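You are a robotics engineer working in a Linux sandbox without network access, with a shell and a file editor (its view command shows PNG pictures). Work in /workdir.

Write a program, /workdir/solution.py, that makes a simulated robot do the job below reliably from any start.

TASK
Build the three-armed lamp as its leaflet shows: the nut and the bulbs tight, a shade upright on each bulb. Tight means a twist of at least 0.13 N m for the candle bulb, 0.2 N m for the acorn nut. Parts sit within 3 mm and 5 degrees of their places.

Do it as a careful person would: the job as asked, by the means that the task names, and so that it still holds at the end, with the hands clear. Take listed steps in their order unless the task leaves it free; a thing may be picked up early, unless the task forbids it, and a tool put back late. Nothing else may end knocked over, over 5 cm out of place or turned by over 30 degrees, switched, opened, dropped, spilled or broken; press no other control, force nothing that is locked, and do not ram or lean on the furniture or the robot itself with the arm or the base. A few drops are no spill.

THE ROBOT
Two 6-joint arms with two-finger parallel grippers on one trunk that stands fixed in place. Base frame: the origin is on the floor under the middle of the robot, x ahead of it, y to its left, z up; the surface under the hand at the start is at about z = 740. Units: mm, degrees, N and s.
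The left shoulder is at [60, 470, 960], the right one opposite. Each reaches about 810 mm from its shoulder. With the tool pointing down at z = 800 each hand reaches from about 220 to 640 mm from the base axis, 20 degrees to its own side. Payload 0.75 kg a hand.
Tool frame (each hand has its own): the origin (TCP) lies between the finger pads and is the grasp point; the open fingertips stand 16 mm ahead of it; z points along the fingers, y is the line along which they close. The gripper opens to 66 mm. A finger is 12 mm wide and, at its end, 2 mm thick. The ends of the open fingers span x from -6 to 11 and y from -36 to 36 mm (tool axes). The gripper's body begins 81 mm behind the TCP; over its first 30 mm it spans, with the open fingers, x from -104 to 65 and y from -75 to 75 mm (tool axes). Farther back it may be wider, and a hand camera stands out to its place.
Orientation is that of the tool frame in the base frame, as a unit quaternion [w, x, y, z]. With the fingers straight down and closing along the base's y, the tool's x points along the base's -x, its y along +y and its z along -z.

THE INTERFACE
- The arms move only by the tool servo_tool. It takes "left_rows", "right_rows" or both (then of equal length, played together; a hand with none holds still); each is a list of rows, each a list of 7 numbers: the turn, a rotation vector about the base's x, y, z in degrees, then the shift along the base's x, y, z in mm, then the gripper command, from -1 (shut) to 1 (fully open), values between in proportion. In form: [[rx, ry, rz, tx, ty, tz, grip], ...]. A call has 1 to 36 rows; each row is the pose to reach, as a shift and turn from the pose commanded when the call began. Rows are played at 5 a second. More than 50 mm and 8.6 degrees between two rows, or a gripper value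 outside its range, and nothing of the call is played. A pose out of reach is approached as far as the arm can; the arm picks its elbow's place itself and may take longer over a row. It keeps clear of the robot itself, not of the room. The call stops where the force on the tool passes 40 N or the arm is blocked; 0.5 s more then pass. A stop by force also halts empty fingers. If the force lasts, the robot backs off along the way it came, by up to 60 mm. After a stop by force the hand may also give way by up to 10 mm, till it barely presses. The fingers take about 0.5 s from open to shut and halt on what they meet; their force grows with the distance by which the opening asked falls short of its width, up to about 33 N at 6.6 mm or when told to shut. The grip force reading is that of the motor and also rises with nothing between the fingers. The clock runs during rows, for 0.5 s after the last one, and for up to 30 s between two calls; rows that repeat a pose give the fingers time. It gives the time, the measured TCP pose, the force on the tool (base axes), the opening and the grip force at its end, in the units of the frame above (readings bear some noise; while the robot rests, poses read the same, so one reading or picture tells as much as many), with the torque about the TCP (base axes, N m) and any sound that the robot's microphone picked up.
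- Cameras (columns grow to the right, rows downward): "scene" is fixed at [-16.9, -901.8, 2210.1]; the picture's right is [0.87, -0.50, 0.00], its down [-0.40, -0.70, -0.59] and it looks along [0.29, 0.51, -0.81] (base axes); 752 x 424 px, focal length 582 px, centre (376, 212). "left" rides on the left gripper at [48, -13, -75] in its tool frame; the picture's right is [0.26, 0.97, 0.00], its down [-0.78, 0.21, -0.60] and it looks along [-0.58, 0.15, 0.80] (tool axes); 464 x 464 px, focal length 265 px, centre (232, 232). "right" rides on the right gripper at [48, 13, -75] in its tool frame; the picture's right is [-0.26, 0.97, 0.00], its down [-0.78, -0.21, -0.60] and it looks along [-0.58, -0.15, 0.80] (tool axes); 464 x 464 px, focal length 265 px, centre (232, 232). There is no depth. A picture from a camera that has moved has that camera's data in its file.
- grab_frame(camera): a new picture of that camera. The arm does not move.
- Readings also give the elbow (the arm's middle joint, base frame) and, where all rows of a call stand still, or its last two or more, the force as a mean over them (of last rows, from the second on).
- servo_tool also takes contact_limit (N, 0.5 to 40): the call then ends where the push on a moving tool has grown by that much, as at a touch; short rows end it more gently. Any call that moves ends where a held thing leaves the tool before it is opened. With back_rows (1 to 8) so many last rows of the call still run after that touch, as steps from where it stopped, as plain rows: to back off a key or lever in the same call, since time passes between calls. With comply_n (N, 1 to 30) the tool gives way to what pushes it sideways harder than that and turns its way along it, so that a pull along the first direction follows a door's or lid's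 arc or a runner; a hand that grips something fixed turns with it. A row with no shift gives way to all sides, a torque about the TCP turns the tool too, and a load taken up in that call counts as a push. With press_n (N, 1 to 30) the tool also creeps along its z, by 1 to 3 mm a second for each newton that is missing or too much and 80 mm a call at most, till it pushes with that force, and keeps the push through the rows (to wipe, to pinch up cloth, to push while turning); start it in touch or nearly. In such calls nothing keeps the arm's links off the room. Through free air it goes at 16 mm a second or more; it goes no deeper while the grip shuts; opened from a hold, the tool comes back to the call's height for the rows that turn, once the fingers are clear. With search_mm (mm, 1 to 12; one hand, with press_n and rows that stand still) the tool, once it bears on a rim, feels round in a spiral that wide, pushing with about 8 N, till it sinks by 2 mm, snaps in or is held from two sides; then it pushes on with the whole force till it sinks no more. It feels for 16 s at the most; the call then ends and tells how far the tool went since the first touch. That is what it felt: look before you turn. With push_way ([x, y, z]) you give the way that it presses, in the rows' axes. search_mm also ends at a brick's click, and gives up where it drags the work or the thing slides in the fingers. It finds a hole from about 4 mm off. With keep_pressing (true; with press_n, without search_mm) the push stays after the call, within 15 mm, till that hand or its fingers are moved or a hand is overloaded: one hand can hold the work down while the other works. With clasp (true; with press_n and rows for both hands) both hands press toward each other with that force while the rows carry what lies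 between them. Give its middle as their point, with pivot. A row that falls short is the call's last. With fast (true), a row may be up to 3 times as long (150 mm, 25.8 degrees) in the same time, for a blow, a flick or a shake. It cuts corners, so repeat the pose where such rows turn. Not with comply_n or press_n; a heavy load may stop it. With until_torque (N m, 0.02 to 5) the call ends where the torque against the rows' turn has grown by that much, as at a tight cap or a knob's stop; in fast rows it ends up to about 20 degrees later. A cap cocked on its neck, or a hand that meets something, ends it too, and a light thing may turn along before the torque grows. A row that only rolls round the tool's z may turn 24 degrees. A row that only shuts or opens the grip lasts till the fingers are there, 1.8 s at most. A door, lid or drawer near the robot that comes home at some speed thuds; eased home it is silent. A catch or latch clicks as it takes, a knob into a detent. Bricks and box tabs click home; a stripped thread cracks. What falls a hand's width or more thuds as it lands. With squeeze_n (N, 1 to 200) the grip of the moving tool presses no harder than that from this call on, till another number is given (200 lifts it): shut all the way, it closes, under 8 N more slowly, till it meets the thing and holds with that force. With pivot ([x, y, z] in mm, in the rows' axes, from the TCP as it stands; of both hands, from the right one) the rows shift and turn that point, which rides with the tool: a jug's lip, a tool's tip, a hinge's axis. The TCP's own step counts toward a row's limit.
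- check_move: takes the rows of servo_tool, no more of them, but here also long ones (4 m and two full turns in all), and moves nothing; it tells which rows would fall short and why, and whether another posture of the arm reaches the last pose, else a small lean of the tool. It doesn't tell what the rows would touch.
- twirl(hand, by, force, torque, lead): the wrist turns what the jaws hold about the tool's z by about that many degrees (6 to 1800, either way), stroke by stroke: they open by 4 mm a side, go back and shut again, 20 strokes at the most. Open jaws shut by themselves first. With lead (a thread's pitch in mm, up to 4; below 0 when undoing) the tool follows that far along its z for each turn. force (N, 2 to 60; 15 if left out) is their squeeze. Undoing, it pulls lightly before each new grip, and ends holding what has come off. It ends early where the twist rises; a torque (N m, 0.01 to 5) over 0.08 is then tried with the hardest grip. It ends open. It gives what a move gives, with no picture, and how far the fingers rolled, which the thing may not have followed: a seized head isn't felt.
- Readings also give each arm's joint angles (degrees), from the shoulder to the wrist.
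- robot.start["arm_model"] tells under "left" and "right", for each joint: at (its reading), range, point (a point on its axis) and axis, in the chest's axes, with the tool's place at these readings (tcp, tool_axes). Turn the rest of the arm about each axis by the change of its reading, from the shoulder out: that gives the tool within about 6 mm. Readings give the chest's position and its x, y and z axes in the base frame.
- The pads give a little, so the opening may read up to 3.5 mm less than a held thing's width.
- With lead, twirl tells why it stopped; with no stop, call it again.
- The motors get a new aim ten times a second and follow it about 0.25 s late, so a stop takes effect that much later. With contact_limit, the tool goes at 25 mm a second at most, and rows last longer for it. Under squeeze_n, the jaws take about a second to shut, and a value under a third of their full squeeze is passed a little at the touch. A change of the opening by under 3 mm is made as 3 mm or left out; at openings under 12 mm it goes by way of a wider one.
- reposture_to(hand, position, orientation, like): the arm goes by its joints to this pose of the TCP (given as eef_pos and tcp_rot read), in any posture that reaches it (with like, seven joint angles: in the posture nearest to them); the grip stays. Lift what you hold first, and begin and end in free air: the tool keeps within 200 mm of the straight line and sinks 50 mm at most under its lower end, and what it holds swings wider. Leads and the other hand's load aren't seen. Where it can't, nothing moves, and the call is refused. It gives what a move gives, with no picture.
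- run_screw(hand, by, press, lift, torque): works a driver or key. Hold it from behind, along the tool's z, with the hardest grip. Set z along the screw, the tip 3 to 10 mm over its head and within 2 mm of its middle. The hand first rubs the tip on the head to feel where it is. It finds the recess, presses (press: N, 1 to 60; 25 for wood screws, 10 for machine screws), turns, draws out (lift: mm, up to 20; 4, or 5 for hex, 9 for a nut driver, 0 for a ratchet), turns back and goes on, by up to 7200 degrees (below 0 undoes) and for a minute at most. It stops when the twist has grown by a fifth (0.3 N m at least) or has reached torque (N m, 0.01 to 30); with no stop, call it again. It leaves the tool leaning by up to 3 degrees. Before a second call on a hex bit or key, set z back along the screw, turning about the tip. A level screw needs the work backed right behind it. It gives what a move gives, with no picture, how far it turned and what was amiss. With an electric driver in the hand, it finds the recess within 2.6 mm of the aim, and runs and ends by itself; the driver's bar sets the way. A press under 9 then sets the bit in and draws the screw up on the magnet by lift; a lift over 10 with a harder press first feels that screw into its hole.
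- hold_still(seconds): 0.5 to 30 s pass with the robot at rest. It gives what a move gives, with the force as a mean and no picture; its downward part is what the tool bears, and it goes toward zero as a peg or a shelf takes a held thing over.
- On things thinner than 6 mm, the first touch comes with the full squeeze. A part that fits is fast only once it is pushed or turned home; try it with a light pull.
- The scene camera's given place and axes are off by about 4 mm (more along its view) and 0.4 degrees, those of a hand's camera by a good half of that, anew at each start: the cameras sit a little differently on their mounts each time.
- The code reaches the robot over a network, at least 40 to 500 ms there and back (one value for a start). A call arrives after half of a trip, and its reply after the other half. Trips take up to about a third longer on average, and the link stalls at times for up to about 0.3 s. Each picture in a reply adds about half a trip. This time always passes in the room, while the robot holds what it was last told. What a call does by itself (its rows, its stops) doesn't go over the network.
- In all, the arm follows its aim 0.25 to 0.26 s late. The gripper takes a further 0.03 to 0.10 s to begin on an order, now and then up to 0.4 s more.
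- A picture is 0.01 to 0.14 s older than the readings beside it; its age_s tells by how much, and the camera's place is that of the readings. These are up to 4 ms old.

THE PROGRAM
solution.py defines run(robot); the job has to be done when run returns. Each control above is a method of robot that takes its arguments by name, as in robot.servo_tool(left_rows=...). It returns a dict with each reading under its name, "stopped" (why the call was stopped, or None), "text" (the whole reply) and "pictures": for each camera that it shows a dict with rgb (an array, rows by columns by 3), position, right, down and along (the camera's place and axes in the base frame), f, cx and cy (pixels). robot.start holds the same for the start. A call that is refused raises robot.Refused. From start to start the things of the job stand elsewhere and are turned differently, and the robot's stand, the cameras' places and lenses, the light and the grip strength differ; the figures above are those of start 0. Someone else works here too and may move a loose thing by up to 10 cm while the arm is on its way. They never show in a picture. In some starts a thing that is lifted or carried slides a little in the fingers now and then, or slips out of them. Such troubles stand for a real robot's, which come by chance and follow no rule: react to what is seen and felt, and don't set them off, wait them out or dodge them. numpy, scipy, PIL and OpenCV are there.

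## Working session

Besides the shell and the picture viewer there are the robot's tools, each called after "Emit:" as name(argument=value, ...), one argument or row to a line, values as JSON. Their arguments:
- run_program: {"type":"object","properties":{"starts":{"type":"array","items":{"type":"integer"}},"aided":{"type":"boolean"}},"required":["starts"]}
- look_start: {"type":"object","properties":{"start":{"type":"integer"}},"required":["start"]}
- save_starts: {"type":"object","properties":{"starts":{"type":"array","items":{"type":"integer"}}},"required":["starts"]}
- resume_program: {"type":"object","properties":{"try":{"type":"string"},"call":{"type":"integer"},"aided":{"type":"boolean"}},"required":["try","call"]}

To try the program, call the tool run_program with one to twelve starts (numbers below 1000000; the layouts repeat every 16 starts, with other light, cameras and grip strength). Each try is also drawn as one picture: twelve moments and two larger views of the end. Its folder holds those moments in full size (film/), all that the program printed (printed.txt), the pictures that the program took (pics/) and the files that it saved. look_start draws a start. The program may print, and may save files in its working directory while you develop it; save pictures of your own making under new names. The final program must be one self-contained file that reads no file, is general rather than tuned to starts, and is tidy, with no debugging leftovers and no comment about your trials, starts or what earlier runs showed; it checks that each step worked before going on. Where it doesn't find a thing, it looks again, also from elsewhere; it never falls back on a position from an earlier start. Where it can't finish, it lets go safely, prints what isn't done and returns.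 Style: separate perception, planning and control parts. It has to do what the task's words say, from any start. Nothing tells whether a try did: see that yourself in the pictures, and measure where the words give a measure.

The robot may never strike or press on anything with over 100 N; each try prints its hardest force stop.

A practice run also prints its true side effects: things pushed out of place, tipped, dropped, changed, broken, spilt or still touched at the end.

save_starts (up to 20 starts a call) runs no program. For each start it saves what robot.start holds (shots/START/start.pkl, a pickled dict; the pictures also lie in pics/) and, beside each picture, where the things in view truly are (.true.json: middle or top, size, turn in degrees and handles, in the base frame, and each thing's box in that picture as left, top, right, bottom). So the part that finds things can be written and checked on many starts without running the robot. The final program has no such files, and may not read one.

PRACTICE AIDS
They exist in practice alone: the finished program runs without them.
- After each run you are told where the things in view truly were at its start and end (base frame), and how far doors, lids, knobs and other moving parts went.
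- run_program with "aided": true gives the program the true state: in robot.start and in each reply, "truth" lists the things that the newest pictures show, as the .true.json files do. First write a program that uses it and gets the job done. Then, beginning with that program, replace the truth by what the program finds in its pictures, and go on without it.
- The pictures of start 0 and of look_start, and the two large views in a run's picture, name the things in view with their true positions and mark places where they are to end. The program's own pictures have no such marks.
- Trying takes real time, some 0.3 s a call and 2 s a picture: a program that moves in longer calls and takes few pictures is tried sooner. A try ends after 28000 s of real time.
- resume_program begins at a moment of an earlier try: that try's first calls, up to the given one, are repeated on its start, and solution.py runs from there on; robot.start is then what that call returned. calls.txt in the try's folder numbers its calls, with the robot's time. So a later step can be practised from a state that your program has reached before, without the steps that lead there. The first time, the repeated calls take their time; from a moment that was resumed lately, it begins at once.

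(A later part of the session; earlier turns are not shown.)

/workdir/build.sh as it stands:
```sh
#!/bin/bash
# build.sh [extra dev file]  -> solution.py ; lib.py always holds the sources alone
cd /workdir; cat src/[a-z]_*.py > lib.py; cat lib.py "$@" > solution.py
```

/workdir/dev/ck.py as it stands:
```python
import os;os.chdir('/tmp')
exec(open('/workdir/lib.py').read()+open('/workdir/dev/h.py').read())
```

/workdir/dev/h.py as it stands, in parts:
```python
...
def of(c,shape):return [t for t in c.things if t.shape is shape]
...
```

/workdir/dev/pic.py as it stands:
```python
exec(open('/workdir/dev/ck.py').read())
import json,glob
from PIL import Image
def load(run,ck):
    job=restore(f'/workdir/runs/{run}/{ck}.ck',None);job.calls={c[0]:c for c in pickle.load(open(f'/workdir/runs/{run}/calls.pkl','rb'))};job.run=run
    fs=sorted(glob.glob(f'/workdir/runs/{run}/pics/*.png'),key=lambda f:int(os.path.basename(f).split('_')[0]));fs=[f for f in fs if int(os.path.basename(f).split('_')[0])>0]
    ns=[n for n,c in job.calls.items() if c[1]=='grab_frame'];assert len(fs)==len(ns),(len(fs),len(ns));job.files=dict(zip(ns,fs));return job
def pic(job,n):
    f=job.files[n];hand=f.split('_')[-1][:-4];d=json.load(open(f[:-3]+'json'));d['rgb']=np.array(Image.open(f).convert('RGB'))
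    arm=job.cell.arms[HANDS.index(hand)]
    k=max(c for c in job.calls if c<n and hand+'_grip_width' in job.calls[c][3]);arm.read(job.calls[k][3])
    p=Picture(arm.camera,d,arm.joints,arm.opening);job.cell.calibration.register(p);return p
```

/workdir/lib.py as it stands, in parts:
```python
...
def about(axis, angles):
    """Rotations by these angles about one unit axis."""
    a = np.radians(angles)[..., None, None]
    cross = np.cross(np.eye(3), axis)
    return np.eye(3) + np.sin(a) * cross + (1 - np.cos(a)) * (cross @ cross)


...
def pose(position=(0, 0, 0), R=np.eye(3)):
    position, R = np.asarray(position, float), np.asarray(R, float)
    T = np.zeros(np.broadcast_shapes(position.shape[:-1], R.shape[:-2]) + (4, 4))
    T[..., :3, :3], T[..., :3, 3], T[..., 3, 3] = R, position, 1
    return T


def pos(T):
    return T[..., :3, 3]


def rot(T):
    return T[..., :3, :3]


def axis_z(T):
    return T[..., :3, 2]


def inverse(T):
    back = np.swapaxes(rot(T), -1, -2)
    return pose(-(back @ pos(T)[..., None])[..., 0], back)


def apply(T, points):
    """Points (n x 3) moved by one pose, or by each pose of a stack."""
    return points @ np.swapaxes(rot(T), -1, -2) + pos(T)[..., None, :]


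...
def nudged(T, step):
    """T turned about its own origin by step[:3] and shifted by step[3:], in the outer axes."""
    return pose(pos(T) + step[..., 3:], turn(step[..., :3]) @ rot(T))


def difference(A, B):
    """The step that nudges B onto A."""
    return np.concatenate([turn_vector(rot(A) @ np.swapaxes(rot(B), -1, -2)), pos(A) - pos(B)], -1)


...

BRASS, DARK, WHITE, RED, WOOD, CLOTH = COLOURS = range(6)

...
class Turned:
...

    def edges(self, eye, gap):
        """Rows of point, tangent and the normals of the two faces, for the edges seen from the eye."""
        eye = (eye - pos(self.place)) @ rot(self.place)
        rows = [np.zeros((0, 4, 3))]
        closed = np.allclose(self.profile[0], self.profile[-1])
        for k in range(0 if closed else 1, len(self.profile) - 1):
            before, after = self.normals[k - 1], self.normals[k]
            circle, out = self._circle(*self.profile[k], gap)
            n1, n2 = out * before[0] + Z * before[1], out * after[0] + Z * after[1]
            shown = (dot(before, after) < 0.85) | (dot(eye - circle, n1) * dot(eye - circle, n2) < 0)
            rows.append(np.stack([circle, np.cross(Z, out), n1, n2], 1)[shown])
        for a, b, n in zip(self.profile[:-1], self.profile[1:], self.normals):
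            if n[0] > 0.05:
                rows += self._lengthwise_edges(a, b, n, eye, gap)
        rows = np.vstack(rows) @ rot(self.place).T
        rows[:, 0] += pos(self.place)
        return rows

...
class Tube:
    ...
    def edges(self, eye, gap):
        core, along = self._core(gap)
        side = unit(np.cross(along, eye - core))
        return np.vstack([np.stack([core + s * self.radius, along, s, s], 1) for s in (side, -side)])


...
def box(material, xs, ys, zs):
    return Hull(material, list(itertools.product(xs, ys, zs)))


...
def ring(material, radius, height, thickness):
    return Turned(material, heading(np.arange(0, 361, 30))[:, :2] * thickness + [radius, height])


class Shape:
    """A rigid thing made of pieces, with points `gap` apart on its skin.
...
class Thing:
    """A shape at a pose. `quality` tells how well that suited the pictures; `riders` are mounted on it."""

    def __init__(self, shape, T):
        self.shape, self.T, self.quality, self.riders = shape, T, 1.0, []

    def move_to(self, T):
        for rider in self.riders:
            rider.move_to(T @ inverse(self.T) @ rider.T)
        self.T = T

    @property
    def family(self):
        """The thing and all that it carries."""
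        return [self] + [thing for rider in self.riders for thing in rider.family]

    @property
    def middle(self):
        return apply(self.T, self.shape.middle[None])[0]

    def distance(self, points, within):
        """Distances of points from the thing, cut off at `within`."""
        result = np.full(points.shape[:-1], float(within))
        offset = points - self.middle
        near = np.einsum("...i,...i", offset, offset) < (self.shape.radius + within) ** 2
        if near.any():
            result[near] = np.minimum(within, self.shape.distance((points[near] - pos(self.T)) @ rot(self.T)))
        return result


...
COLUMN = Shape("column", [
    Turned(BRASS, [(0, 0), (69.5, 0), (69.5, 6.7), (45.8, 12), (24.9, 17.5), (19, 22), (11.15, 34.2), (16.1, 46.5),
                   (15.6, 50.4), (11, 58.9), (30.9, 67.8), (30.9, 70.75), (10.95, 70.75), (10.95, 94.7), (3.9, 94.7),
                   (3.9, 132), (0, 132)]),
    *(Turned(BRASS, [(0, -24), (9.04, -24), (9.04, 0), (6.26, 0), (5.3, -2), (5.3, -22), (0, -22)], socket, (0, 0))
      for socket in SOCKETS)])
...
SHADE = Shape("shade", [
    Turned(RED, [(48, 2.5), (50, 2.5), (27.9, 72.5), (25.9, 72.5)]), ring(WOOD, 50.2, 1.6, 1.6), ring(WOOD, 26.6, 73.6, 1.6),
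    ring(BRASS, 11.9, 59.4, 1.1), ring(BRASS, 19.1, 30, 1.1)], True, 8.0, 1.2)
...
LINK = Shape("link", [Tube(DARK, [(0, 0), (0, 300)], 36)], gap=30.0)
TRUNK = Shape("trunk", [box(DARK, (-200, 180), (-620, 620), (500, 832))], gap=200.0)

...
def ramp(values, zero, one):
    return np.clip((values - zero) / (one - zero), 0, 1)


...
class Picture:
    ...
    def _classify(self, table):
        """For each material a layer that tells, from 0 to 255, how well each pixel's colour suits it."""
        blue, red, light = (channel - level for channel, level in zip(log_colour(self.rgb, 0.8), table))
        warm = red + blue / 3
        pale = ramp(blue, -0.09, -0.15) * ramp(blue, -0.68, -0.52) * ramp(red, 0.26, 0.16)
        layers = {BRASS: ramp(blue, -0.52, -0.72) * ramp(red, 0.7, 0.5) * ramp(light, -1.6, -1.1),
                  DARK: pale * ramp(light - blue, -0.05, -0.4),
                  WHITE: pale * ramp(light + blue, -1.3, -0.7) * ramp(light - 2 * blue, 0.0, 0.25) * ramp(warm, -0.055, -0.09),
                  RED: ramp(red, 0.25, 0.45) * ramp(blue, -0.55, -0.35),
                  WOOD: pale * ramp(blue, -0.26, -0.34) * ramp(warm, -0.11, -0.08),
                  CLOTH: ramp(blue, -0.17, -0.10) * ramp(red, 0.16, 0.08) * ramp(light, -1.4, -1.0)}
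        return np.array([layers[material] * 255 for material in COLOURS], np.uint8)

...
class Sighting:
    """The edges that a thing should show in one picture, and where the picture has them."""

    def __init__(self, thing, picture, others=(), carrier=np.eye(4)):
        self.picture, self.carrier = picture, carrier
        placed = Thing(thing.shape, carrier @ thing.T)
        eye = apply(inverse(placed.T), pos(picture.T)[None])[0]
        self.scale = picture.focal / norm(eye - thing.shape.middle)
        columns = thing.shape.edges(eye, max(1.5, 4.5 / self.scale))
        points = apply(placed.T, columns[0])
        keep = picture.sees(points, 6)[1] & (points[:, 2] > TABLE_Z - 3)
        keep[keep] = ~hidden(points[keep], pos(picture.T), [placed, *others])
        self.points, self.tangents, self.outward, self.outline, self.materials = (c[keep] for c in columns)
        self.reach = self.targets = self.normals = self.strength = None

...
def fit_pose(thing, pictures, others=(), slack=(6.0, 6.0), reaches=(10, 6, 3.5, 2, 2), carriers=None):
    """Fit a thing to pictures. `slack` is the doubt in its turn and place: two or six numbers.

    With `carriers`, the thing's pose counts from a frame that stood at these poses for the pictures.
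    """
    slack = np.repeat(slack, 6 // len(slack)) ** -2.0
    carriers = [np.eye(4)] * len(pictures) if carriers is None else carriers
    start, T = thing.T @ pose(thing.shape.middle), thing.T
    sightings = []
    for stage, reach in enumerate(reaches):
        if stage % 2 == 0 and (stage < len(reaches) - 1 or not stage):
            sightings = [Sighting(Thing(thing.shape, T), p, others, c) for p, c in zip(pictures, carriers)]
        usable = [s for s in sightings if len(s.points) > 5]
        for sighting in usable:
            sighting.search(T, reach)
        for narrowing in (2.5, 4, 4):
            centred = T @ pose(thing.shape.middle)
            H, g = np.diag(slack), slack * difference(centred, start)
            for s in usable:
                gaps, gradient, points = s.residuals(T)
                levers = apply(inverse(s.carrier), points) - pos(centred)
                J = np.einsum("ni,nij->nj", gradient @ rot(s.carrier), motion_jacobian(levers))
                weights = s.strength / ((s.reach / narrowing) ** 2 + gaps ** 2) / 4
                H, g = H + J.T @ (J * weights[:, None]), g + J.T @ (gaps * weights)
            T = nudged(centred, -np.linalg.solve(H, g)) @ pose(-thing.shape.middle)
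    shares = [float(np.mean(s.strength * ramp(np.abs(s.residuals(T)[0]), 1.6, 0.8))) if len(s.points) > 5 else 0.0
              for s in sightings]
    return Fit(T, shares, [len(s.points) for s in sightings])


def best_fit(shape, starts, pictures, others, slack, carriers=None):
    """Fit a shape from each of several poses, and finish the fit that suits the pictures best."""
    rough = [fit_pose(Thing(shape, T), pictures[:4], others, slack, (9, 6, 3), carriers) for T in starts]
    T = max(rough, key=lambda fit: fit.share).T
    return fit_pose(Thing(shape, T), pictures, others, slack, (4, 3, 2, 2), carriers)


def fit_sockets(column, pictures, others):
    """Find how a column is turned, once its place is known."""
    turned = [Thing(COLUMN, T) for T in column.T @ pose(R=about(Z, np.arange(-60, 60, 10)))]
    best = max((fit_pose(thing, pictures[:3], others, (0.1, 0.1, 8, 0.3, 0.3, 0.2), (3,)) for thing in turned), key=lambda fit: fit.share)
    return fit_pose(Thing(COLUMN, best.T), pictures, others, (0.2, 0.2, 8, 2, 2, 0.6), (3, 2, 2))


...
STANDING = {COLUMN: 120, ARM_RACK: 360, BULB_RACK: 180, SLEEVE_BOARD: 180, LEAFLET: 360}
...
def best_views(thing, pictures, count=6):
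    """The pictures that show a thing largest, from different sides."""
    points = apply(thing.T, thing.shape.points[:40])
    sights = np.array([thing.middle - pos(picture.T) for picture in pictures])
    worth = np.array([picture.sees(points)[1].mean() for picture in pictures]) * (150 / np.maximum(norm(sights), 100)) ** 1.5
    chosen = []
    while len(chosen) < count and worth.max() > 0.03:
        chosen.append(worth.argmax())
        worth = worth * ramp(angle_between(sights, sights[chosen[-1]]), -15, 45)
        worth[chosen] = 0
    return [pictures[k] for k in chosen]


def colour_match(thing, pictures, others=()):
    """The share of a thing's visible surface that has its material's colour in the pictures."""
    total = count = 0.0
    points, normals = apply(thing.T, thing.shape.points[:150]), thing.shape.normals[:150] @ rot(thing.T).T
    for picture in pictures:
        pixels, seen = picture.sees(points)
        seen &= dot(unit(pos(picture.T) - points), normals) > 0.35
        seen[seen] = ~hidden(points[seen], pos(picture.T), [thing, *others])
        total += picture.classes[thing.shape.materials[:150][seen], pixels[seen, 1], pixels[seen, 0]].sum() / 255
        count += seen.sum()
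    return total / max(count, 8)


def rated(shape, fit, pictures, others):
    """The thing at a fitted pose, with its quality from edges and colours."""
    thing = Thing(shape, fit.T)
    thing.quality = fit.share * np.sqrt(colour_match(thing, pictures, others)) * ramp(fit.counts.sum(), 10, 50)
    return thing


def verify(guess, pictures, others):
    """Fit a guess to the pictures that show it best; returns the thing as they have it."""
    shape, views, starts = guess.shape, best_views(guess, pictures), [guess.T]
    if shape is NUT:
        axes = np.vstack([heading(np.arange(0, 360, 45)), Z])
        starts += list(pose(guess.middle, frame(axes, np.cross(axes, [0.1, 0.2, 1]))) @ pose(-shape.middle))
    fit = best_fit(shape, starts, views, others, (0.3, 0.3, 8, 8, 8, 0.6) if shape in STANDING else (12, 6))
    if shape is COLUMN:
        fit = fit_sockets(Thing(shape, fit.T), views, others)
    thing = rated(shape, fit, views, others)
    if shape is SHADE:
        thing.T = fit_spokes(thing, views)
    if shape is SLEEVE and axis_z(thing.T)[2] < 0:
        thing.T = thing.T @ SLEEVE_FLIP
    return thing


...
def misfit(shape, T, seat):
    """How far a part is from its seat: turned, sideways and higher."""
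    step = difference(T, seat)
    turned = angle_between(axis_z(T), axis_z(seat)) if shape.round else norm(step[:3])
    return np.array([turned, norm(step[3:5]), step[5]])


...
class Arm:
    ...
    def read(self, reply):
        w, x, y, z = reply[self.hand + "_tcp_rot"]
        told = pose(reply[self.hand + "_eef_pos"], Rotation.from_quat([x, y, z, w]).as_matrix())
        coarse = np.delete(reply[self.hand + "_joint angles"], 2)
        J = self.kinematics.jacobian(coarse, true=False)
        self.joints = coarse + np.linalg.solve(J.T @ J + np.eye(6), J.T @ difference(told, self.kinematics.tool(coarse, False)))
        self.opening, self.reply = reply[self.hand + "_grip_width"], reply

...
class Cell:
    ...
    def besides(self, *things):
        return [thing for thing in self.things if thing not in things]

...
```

```bash
cd /workdir; sed -n 10,168p src/f_finding.py
```

```text
ANY_AXIS = np.array([np.eye(3)] + [turn_onto(Z, d) for d in sphere_directions(140)])
STANDING = {COLUMN: 120, ARM_RACK: 360, BULB_RACK: 180, SLEEVE_BOARD: 180, LEAFLET: 360}
CORES = {COLUMN: 8.0, ARM_RACK: 8.0, HOLDER_ON_PAN: 26.0}
CELL = 4.0
GRID_CORNER = np.array([160.0, -720.0, TABLE_Z + 2])
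GRID_COUNTS = np.array([180, 370, 46])


def cell_centres(cells):
    return GRID_CORNER + cells * CELL


def cells_of(points):
    return np.moveaxis(np.clip((points - GRID_CORNER) / CELL + 0.5, 0, GRID_COUNTS - 1).astype(np.intp), -1, 0)


def gathered(picture, layers, level):
    """Layers of a picture spread over one level of the grid, counting less from afar."""
    shape = tuple(GRID_COUNTS[:2])
    H, depth = picture.plan_view(cell_centres(Z * level), CELL, shape)
    return flattened(layers, H, shape) * ((depth > 30) * (300 / np.maximum(depth, 250)) ** 2)[..., None]


class Backdrop:
    """The table top's outline and the leaflet that stands on it."""

    def __init__(self, pictures):
        sums = sum(gathered(p, np.dstack([p.classes[CLOTH] / np.float32(255) * ~p.fingers, ~p.fingers]), 0) for p in pictures)
        cloth = sums[..., 0] / (sums[..., 1] + 0.1)
        plain = ndimage.binary_opening(cloth > 0.55, iterations=3)
        labels = ndimage.label(plain)[0]
        cells = np.argwhere(labels == np.bincount(labels[plain]).argmax())
        outline = cv2.boxPoints(cv2.minAreaRect((GRID_CORNER[:2] + cells * CELL).astype(np.float32)))
        self.table = Hull(CLOTH, [(x, y, z) for x, y in outline for z in (0, 2000)])
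        self.leaflet = self._find_leaflet(np.minimum(cloth, 0.4), pictures)

    @staticmethod
    def _find_leaflet(cloth, pictures):
        def border(margin):
            corners = np.array([[60, 210 + margin, 0], [-margin, 210 + margin, 0]])
            corners = np.vstack([corners, corners[::-1] * [1, -1, 1]])
            return np.vstack([spread(a, b, 12) for a, b in zip(corners, corners[1:])])

        places = np.stack(np.meshgrid(np.arange(540, 860, 6), np.arange(-260, 260, 8), TABLE_Z), -1).reshape(-1, 1, 3)
        poses = pose(places, about(Z, np.arange(-24, 25, 2))).reshape(-1, 4, 4).astype(np.float32)
        inside, outside = (cloth[tuple(cells_of(apply(poses, border(margin)))[:2])].mean(1) for margin in (-7, 7))
        guess = Thing(LEAFLET, poses[(outside - inside).argmax()].astype(float))
        return verify(guess, pictures, [])

    def weights(self, picture):
        """How much each pixel counts: fully before the table, little before the room, not before the leaflet."""
        uv = np.moveaxis(np.mgrid[1.5:picture.size[1]:4, 1.5:picture.size[0]:4][::-1], 0, -1)
        ground = picture.on_level(uv)
        weights = np.where(self.table.distance(ground) < -4, 1, 0.25) * (picture.rays(uv)[..., 2] < -0.1)
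        back = inverse(self.leaflet.T)
        eye, ground = apply(back, pos(picture.T)[None])[0], apply(back, ground)
        weights *= (ground[..., 0] < -4) | (np.abs(ground[..., 1]) > 216)
        facing = heading(180, 30)
        share = dot(eye, facing) / (dot(eye - ground, facing) + 1e-9)
        hit = eye + (ground - eye) * share[..., None]
        weights *= (share < 0) | (share > 1) | (np.abs(hit[..., 1]) > 216) | (hit[..., 2] > 270)
        return cv2.resize(weights.astype(np.float32), tuple(picture.size), interpolation=cv2.INTER_NEAREST) * ~picture.fingers


class Votes:
    """For each cell of the space over the table, how far the pictures agree on a material that no known thing explains."""

    def __init__(self, pictures, backdrop, known):
        self.table = backdrop.table
        stacks = []
        for picture in pictures:
            fresh = 1 - (picture.cover(known) * picture.classes).max(0) / np.float32(255)
            layers = np.dstack([*picture.classes[:CLOTH] * fresh, picture.classes[CLOTH], 75 + 180 * fresh])
            layers *= backdrop.weights(picture)[..., None]
            stacks.append([np.ascontiguousarray(four, np.uint8) for four in (layers[..., :4], layers[..., -4:])])
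        self.values = np.zeros((CLOTH, *GRID_COUNTS), np.float16)
        for level in range(GRID_COUNTS[2]):
            low, high = (sum(gathered(p, stack[k], level) for p, stack in zip(pictures, stacks)) for k in (0, 1))
            shares = (np.dstack([low, high[..., 1]]) - 1.5 * high[..., 2:3]) / (high[..., 3:] + 100)
            self.values[..., level] = np.maximum(shares, -0.4).transpose(2, 0, 1)
        self.support = np.full(GRID_COUNTS[:2], TABLE_Z, np.float32)
        for thing in known:
            self.erase(thing)

    def erase(self, thing):
        """Take the votes away that a known thing accounts for."""
        corners = apply(thing.T, thing.shape.points)
        low, high = cells_of(corners.min(0) - 12), cells_of(corners.max(0) + 16)
        cells = np.moveaxis(np.mgrid[low[0]:high[0], low[1]:high[1], low[2]:high[2]], 0, -1)
        gaps = thing.distance(cell_centres(cells), 20)
        region = self.values[:, low[0]:high[0], low[1]:high[1], low[2]:high[2]]
        region[:, gaps < -1] = -0.4
        if thing.shape is not LEAFLET:
            tops = np.where(gaps < 3, cell_centres(cells)[..., 2], TABLE_Z).max(2)
            np.maximum.at(self.support, (cells[..., 0, 0], cells[..., 0, 1]), tops)
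        for material in np.unique(thing.shape.materials):
            region[material][gaps < 4] = np.minimum(region[material][gaps < 4], 0)

    def scorer(self, shape, count):
        """A function that rates poses of the shape: its material inside its skin, and none just outside."""
        rays = shape.points[:, None] + shape.normals[:, None] * np.arange(4, 60, 3)[:, None]
        exposed = np.nonzero(shape.distance(rays).min(1) > 1)[0]
        picked = exposed[np.linspace(0, len(exposed) - 1, min(count, len(exposed))).astype(int)]
        points, normals, materials = shape.points[picked], shape.normals[picked], shape.materials[picked]
        skin = np.vstack([points - normals * 1.5, points + normals * (5 + shape.radius / 15)]).astype(np.float32)

        def rate(poses):
            placed = apply(poses.astype(np.float32), skin)
            cells = cells_of(placed)
            inside, outside = np.split(self.values[(np.tile(materials, 2), *cells)].astype(np.float32), 2, -1)
            afloat = (placed[..., 2] - self.support[cells[0], cells[1]]).min(-1) * (shape is not HOLDER_ON_PAN)
            heights, beyond = np.split(placed[..., 2] - TABLE_Z, 2, -1)
            inside = np.where(heights < -2, -0.4, inside)
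            return inside.mean(-1) - 0.5 * (np.maximum(outside, 0) * (beyond > 0)).mean(-1) - 0.4 * ramp(afloat, 3, 20)
        return lambda poses: np.concatenate([rate(poses[k:k + 8000]) for k in range(0, len(poses), 8000)])

    def _borne(self, cells, height):
        """Which cells lie over the table, no higher than that over what could bear a thing."""
        centres = cell_centres(cells)
        return (self.table.distance(centres) < 12) & (centres[:, 2] - self.support[cells[:, 0], cells[:, 1]] < height)

    def leftovers(self, count):
        """Places where the pictures show something that no known thing explains."""
        values = ndimage.uniform_filter(np.maximum(self.values[:WOOD].max(0), 0).astype(np.float32), 3)
        cells = np.argwhere(values > 0.2)
        cells = cells[self._borne(cells, 40)]
        places, found = cell_centres(cells[np.argsort(-values[tuple(cells.T)])]), []
        while len(places) and len(found) < count:
            found.append(places[0])
            places = places[norm(places - places[0]) > 80]
        return found

    def guesses(self, shape, count):
        """The best few poses for a shape, well apart, with their scores."""
        standing, core = shape in STANDING, Z * CORES.get(shape, shape.middle[2])
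        values = self.values[DARK if shape is HOLDER_ON_PAN else np.bincount(shape.materials).argmax()]
        stride = 2 if shape.radius < 50 else 3
        cells = np.argwhere(values[::stride, ::stride, ::1 if standing else 2] > 0.15) * [stride, stride, 2 - standing]
        cells = cells[self._borne(cells, 100 if shape is HOLDER_ON_PAN else shape.radius) & ((cells[:, 2] == core[2] // CELL) | (not standing))]
        seeds = cell_centres(cells[np.argsort(-values[tuple(cells.T)])[:3000]])
        if not len(seeds):
            return []
        if standing:
            seeds[:, 2] = TABLE_Z + core[2]
        turns = about(Z, np.arange(0, STANDING[shape], 7.5)) if standing else ANY_AXIS
        poses = pose(seeds[:, None] - turns @ core, turns).reshape(-1, 4, 4)
        poses = poses[np.argsort(-self.scorer(shape, 60 if standing else 30)(poses))[:15000]]
        rate, found = self.scorer(shape, 200), []
        poses = poses[np.argsort(-rate(poses))]
        while len(poses) and len(found) < count:
            found.append(climb(poses[0], shape, rate, standing))
            near = norm(apply(poses, core[None])[:, 0] - apply(poses[0], core[None])) < max(16, 0.45 * shape.radius)
            alike = angle_between(poses[:, :3, 0 if standing else 2], poses[0, :3, 0 if standing else 2]) < 55
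            poses = poses[~(near & alike)]
        return found
```

```bash
cd /workdir; cat > /tmp/ed.py <<'E'
def sub(f,*pairs):
    p='/workdir/src/'+f;import glob;p=glob.glob(p+'*')[0];s=open(p).read()
    for a,b in zip(pairs[::2],pairs[1::2]):
        assert s.count(a)==1,(f,s.count(a),a);s=s.replace(a,b)
    open(p,'w').write(s)
E
python - <<'E'
exec(open('/tmp/ed.py').read())
sub('b_','BRASS, DARK, WHITE, RED, WOOD, CLOTH = COLOURS = range(6)','BRASS, DARK, WHITE, RED, WOOD, CLOTH, TRIM = COLOURS = range(7)',
'''    @property
    def family(self):''','''    def at(self, T):
        """A copy of the thing, with all that it carries, at another pose."""
        copy = Thing(self.shape, T)
        copy.riders = [rider.at(T @ inverse(self.T) @ rider.T) for rider in self.riders]
        return copy

    @property
    def family(self):''',
'''    def distance(self, points, within):
        """Distances of points from the thing''','''    def edges(self, eye, gap):
        points, tangents, outward, *rest = self.shape.edges((eye - pos(self.T)) @ rot(self.T), gap)
        return apply(self.T, points), tangents @ rot(self.T).T, outward @ rot(self.T).T, *rest

    def distance(self, points, within):
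        """Distances of points from the thing''')
sub('c_','ring(WOOD, 50.2, 1.6, 1.6), ring(WOOD, 26.6, 73.6, 1.6)','ring(TRIM, 50.2, 1.6, 1.6), ring(TRIM, 26.6, 73.6, 1.6)',
'''TRUNK = Shape("trunk", [box(DARK, (-200, 180), (-620, 620), (500, 832))], gap=200.0)''',
'''TRUNK = Shape("trunk", [box(DARK, (-200, 180), (-620, 620), (500, 832)),
                        *(box(DARK, (-20, 125), (400 * side, 540 * side), (832, 1010)) for side in (1, -1))], gap=200.0)''')
sub('d_','''ramp(red, 0.16, 0.08) * ramp(light, -1.4, -1.0)}''','''ramp(red, 0.16, 0.08) * ramp(light, -1.4, -1.0),
                  TRIM: ramp(blue, -0.28, -0.42) * ramp(blue, -0.95, -0.78) * ramp(red, 0.04, 0.12) * ramp(red, 0.52, 0.36)}''')
sub('e_','''"""The edges that a thing should show in one picture, and where the picture has them."""''','''"""The edges that a thing and its riders should show in one picture, and where the picture has them."""''',
'''        placed = Thing(thing.shape, carrier @ thing.T)
''','''        placed = thing.at(carrier @ thing.T)
''',
'''        columns = thing.shape.edges(eye, max(1.5, 4.5 / self.scale))
''','''        edges = [member.edges(eye, max(1.5, 4.5 / self.scale)) for member in thing.at(pose()).family]
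        columns = [np.concatenate(column) for column in zip(*edges)]
''',
'[placed, *others])','[*placed.family, *others])',
'''    slack = np.repeat(slack, 6 // len(slack)) ** -2.0
''','''    prior = np.diag(np.repeat(slack, 6 // len(slack)) ** -2.0)
    prior[:3, :3] += 100 * thing.shape.round * np.outer(axis_z(thing.T), axis_z(thing.T))
''',
'Sighting(Thing(thing.shape, T), p, others, c)','Sighting(thing.at(T), p, others, c)',
'H, g = np.diag(slack), slack * difference(centred, start)','H, g = prior, prior @ difference(centred, start)',
'''def best_fit(shape, starts, pictures, others, slack, carriers=None):
    """Fit a shape from each''','''def best_fit(thing, starts, pictures, others, slack, carriers=None):
    """Fit a thing from each''',
'fit_pose(Thing(shape, T), pictures[:4]','fit_pose(thing.at(T), pictures[:4]',
'fit_pose(Thing(shape, T), pictures, others, slack, (4, 3, 2, 2)','fit_pose(thing.at(T), pictures, others, slack, (4, 3, 2, 2)')
sub('f_','''        for material in np.unique(thing.shape.materials):''','''        for material in set(thing.shape.materials) - {TRIM}:''',
'exposed = np.nonzero(shape.distance(rays).min(1) > 1)[0]','exposed = np.nonzero((shape.distance(rays).min(1) > 1) & (shape.materials != TRIM))[0]',
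'sights = np.array([thing.middle - pos(picture.T) for picture in pictures])','sights = np.reshape([thing.middle - pos(picture.T) for picture in pictures], (-1, 3))',
'worth.max() > 0.03','worth.max(initial=0) > 0.03',
'''    points, normals = apply(thing.T, thing.shape.points[:150]), thing.shape.normals[:150] @ rot(thing.T).T
    for picture in pictures:
''','''    samples = [(apply(part.T, part.shape.points[:150]), part.shape.normals[:150] @ rot(part.T).T, part.shape.materials[:150])
               for part in thing.family]
    points, normals, materials = (np.concatenate(column) for column in zip(*samples))
    for picture in pictures:
''','[thing, *others])','[*thing.family, *others])','picture.classes[thing.shape.materials[:150][seen],','picture.classes[materials[seen],',
'''def rated(shape, fit, pictures, others):
    """The thing at a fitted pose, with its quality from edges and colours."""
    thing = Thing(shape, fit.T)
''','''def rated(thing, fit, pictures, others):
    """A copy of the thing at a fitted pose, with its quality from edges and colours."""
    thing = thing.at(fit.T)
''',
'''    fit = best_fit(shape, starts, views, others, (0.3, 0.3, 8, 8, 8, 0.6) if shape in STANDING else (12, 6))
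    if shape is COLUMN:
        fit = fit_sockets(Thing(shape, fit.T), views, others)
    thing = rated(shape, fit, views, others)
''','''    if guess.riders:
        starts += list(guess.T @ pose(R=about(Z, [-16, -8, 8, 16])))
    fit = best_fit(guess, starts, views, others, (0.3, 0.3, 8, 8, 8, 0.6) if shape in STANDING else (12, 6))
    if shape is COLUMN and not guess.riders:
        fit = fit_sockets(Thing(shape, fit.T), views, others)
    thing = rated(guess, fit, views, others)
''')
E
grep -n "best_fit\|rated(" src/*.py | grep -v "def "; ./build.sh dev/h.py
cat > /tmp/sh3.py <<'E'
exec(open('/workdir/dev/pic.py').read())
rng=np.random.default_rng(0)
for run,ck,ns in (('023_start98',957,(946,947,950,952,955,957)),('023_start99',971,(970,971))):
  job=load(run,ck);sh=min(of(job.cell,SHADE),key=lambda t:-t.middle[2]);P=[pic(job,n) for n in ns];O=job.cell.besides(sh)
  fit=best_fit(sh,[sh.T],P,O,(6,6));t=sh.at(fit.T);print(fit.shares,rated(t,fit,P,O).quality)
  for reaches in ((6,4,2,2),(10,6,3.5,2,2)):
    out=[]
    for k in range(12):
        s=t.at(nudged(t.T@pose(SHADE.middle),rng.normal(size=6)*[2,2,0,2.5,2.5,2.5])@pose(-SHADE.middle));f=fit_pose(s,P[:2],O,(3,3),reaches)
        out.append(np.r_[misfit(SHADE,s.T,t.T)[1],misfit(SHADE,f.T,t.T),rated(t,f,P[:2],O).quality])
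    print(reaches);print(np.array(out).T)
E
python /tmp/sh3.py
```

```text
src/f_finding.py:226:    fit = best_fit(guess, starts, views, others, (0.3, 0.3, 8, 8, 8, 0.6) if shape in STANDING else (12, 6))
src/f_finding.py:229:    thing = rated(guess, fit, views, others)
src/p_cell.py:87:        seen = rated(thing.shape, fit, pictures, self.screens(thing))
src/r_handling.py:79:        fit = best_fit(shape, starts, pictures, screens, (8, 5), carriers)
[0.67 0.63 0.7  0.66 0.77 0.68] 0.6563572838864031
(6, 4, 2, 2)
[[ 1.25  4.41  4.67  2.34  2.43  1.81  5.59  5.7   5.29  4.81  0.39  7.57]
 [ 0.11  0.13  0.24  0.37  0.1   0.07  0.38  0.98  1.19  0.11  0.08  2.75]
 [ 0.09  0.08  0.33  0.06  0.09  0.1   0.06  1.11  0.94  0.12  0.1   3.06]
 [-0.02 -0.    0.04  0.2  -0.02 -0.03  0.37  1.61  0.54 -0.02 -0.02  0.45]
 [ 0.62  0.63  0.63  0.63  0.62  0.63  0.62  0.53  0.6   0.63  0.63  0.48]]
(10, 6, 3.5, 2, 2)
[[ 2.51  4.3   4.3   3.91  3.1   2.68  3.15  4.13  4.73  5.34  4.07  2.24]
 [ 0.1   0.11  0.11  0.11  0.08  0.07  0.1   0.09  0.1   0.1   0.11  0.08]
 [ 0.11  0.09  0.11  0.1   0.1   0.12  0.12  0.12  0.08  0.11  0.1   0.12]
 [-0.02 -0.05 -0.02 -0.02 -0.03 -0.03 -0.02 -0.01 -0.05 -0.03 -0.03 -0.02]
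 [ 0.62  0.62  0.62  0.62  0.62  0.62  0.63  0.62  0.62  0.62  0.62  0.62]]
[0.75 0.72] 0.699650059053749
(6, 4, 2, 2)
[[ 1.6   1.44  6.09  0.51  4.58  4.89  1.61  6.26  4.54  5.17  2.61  1.61]
 [ 0.03  0.14  1.39  0.15  0.11  0.26  0.15  0.38  0.5   0.17  0.09  0.95]
 [ 0.03  0.03  0.14  0.04  0.05  0.06  0.03  0.31  0.11  0.16  0.02  0.33]
 [ 0.01  0.02  0.19  0.01 -0.05 -0.13  0.06 -0.12 -0.24 -0.05  0.12 -0.26]
 [ 0.71  0.71  0.57  0.71  0.71  0.7   0.71  0.71  0.71  0.71  0.7   0.7 ]]
(10, 6, 3.5, 2, 2)
[[ 8.4   3.01  3.36  9.45  6.15  6.4   3.35  5.64  3.84  4.85  4.68  3.12]
 [ 0.84  0.32  0.23  0.03  0.14  0.12  0.01  0.16  0.06  0.06  0.13  0.05]
 [ 0.22  0.17  0.03  0.02  0.04  0.1   0.01  0.12  0.04  0.02  0.03  0.02]
 [-0.29 -0.06  0.11 -0.01  0.05 -0.02 -0.   -0.02 -0.01 -0.02  0.05 -0.03]
 [ 0.7   0.71  0.71  0.7   0.71  0.71  0.7   0.71  0.7   0.69  0.71  0.7 ]]
```

```bash
cd /workdir; for s in 101 108 98 99 96; do grep -h "twists\|tighten \|inspect" runs/023_start$s/log.txt | grep -A1 -B0 "twists\|tighten " | grep -v '^--' | sed 's/  */ /g; s/0\././g' | cut -c1-150; echo; done | head -70
```

```text
 230 tighten nut left left 7.58 [2.66 .98 7.58]
 309 twists [.18 .21 .25 .26 .26 .26 .31] idle .05 rolled -139.3
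 313 inspect [1.38 4.04 .32]
 313 at tighten < next_move < work
 328 tighten nut left left .46 [1.52 1.21 .46]
 355 twists [ .02 -.04 .01 .05 .15 .13 .18 .17 .17 .21 .21 .23 .26 .27 .26 .36] idle .05 rolled -123.99
 359 inspect [1.61 1.34 .56]
 491 tighten bulb right left 6.55 [.35 .95 6.55]
 539 twists [.13 .18 .17 .17 .19 .21 .23 .25 .42] idle .08 rolled -18.15
 543 inspect [ 1.35 4.44 -2.1 ]
 543 at tighten < next_move < work

 374 tighten nut left left 8.18 [1.15 1.55 8.18]
 440 twists [.17 .25 .25 .31] idle .03 rolled 111.22
 444 inspect [ 1.76 .6 -.43]
 588 tighten bulb right left 6.67 [.68 .85 6.67]
 612 at tighten < next_move < work
 659 inspect [ 1.03 .32 -.97]
 667 tighten bulb right left 6.79 [1.26 .63 6.79]
 712 twists [.18 .24 .22 .26 .25 .27 .45] idle .04 rolled -23.69
 716 inspect [ 1.12 .39 -1.59]
 756 tighten bulb left left 5.8 [.58 .68 5.8 ]
 802 twists [.1 .1 .16 .16 .17 .21 .16 .21 .18 .22 .51] idle .09 rolled -2.5
 806 inspect [ 1.11 2.5 -2.06]
 934 tighten bulb right left 6.29 [.4 1.59 6.29]
 980 twists [.23 .26 .24 .27 .24 .27 .59] idle .03 rolled -25.65
 984 inspect [ .19 5.45 -1.15]
 984 at tighten < next_move < work

 415 tighten nut right left 6.65 [1.89 .53 6.65]
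 485 twists [.17 .2 .22 .27 .23 .31] idle .04 rolled 138.8
 489 inspect [ 1.99 1.56 -.25]
 621 tighten bulb left left 5.68 [1. .22 5.68]
 667 twists [.12 .18 .18 .23 .24 .26 .27 .26 .31] idle .01 rolled -42.36
 671 inspect [ .76 2.71 -2.69]
 712 tighten bulb right left 5.44 [.9 .62 5.44]
 753 twists [.23 .22 .27 .31] idle .03 rolled -39.69
 757 inspect [ .65 2.19 -2.63]
 857 tighten bulb right left 6.41 [.72 2.83 6.41]
 907 twists [.11 .15 .14 .15 .2 .18 .23 .28] idle .06 rolled -34.9
 911 inspect [ .53 1.5 -1.93]

 492 tighten nut left left 7.26 [1.66 1.63 7.26]
 556 twists [.24 .3 ] idle .06 rolled 101.43
 560 inspect [ 1.53 1.89 -.08]
 709 tighten bulb right left 6.58 [.93 .74 6.58]
 760 twists [.08 .13 .1 .16 .14 .18 .17 .17 .25 .26 .22 .24 .5 ] idle .07 rolled -34.78
 764 inspect [ .69 1.57 -1.96]
 800 tighten bulb left left 6.85 [.52 .46 6.85]
 845 twists [.17 .17 .17 .19 .19 .24 .26 .25 .22 .33] idle .05 rolled -12.09
 849 inspect [ .76 3.46 -1.82]
 891 tighten bulb left left 6.59 [.56 .07 6.59]
 936 twists [.19 .22 .2 .26 .26 .26 .26 .4 ] idle .05 rolled -21.61
 940 inspect [ .66 1.23 -1.57]

 371 tighten nut left left 8.77 [3.75 .28 8.77]
 438 twists [.17 .15 .15 .17 .19 .25 .31] idle .07 rolled 117.31
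 442 inspect [2.11 1.31 .24]
 579 tighten bulb right left 7.46 [.1 .22 7.46]
 627 twists [.06 .04 .08 .05 .08 .07 .06 .1 .1 .04 .07 .09 .06 .08 .09 .1 ] idle .01 rolled 32.2
 639 twists [.23 .24 .27 .25 .3 ] idle -.02 rolled 88.42
 643 inspect [ .36 1.13 -.68]
```

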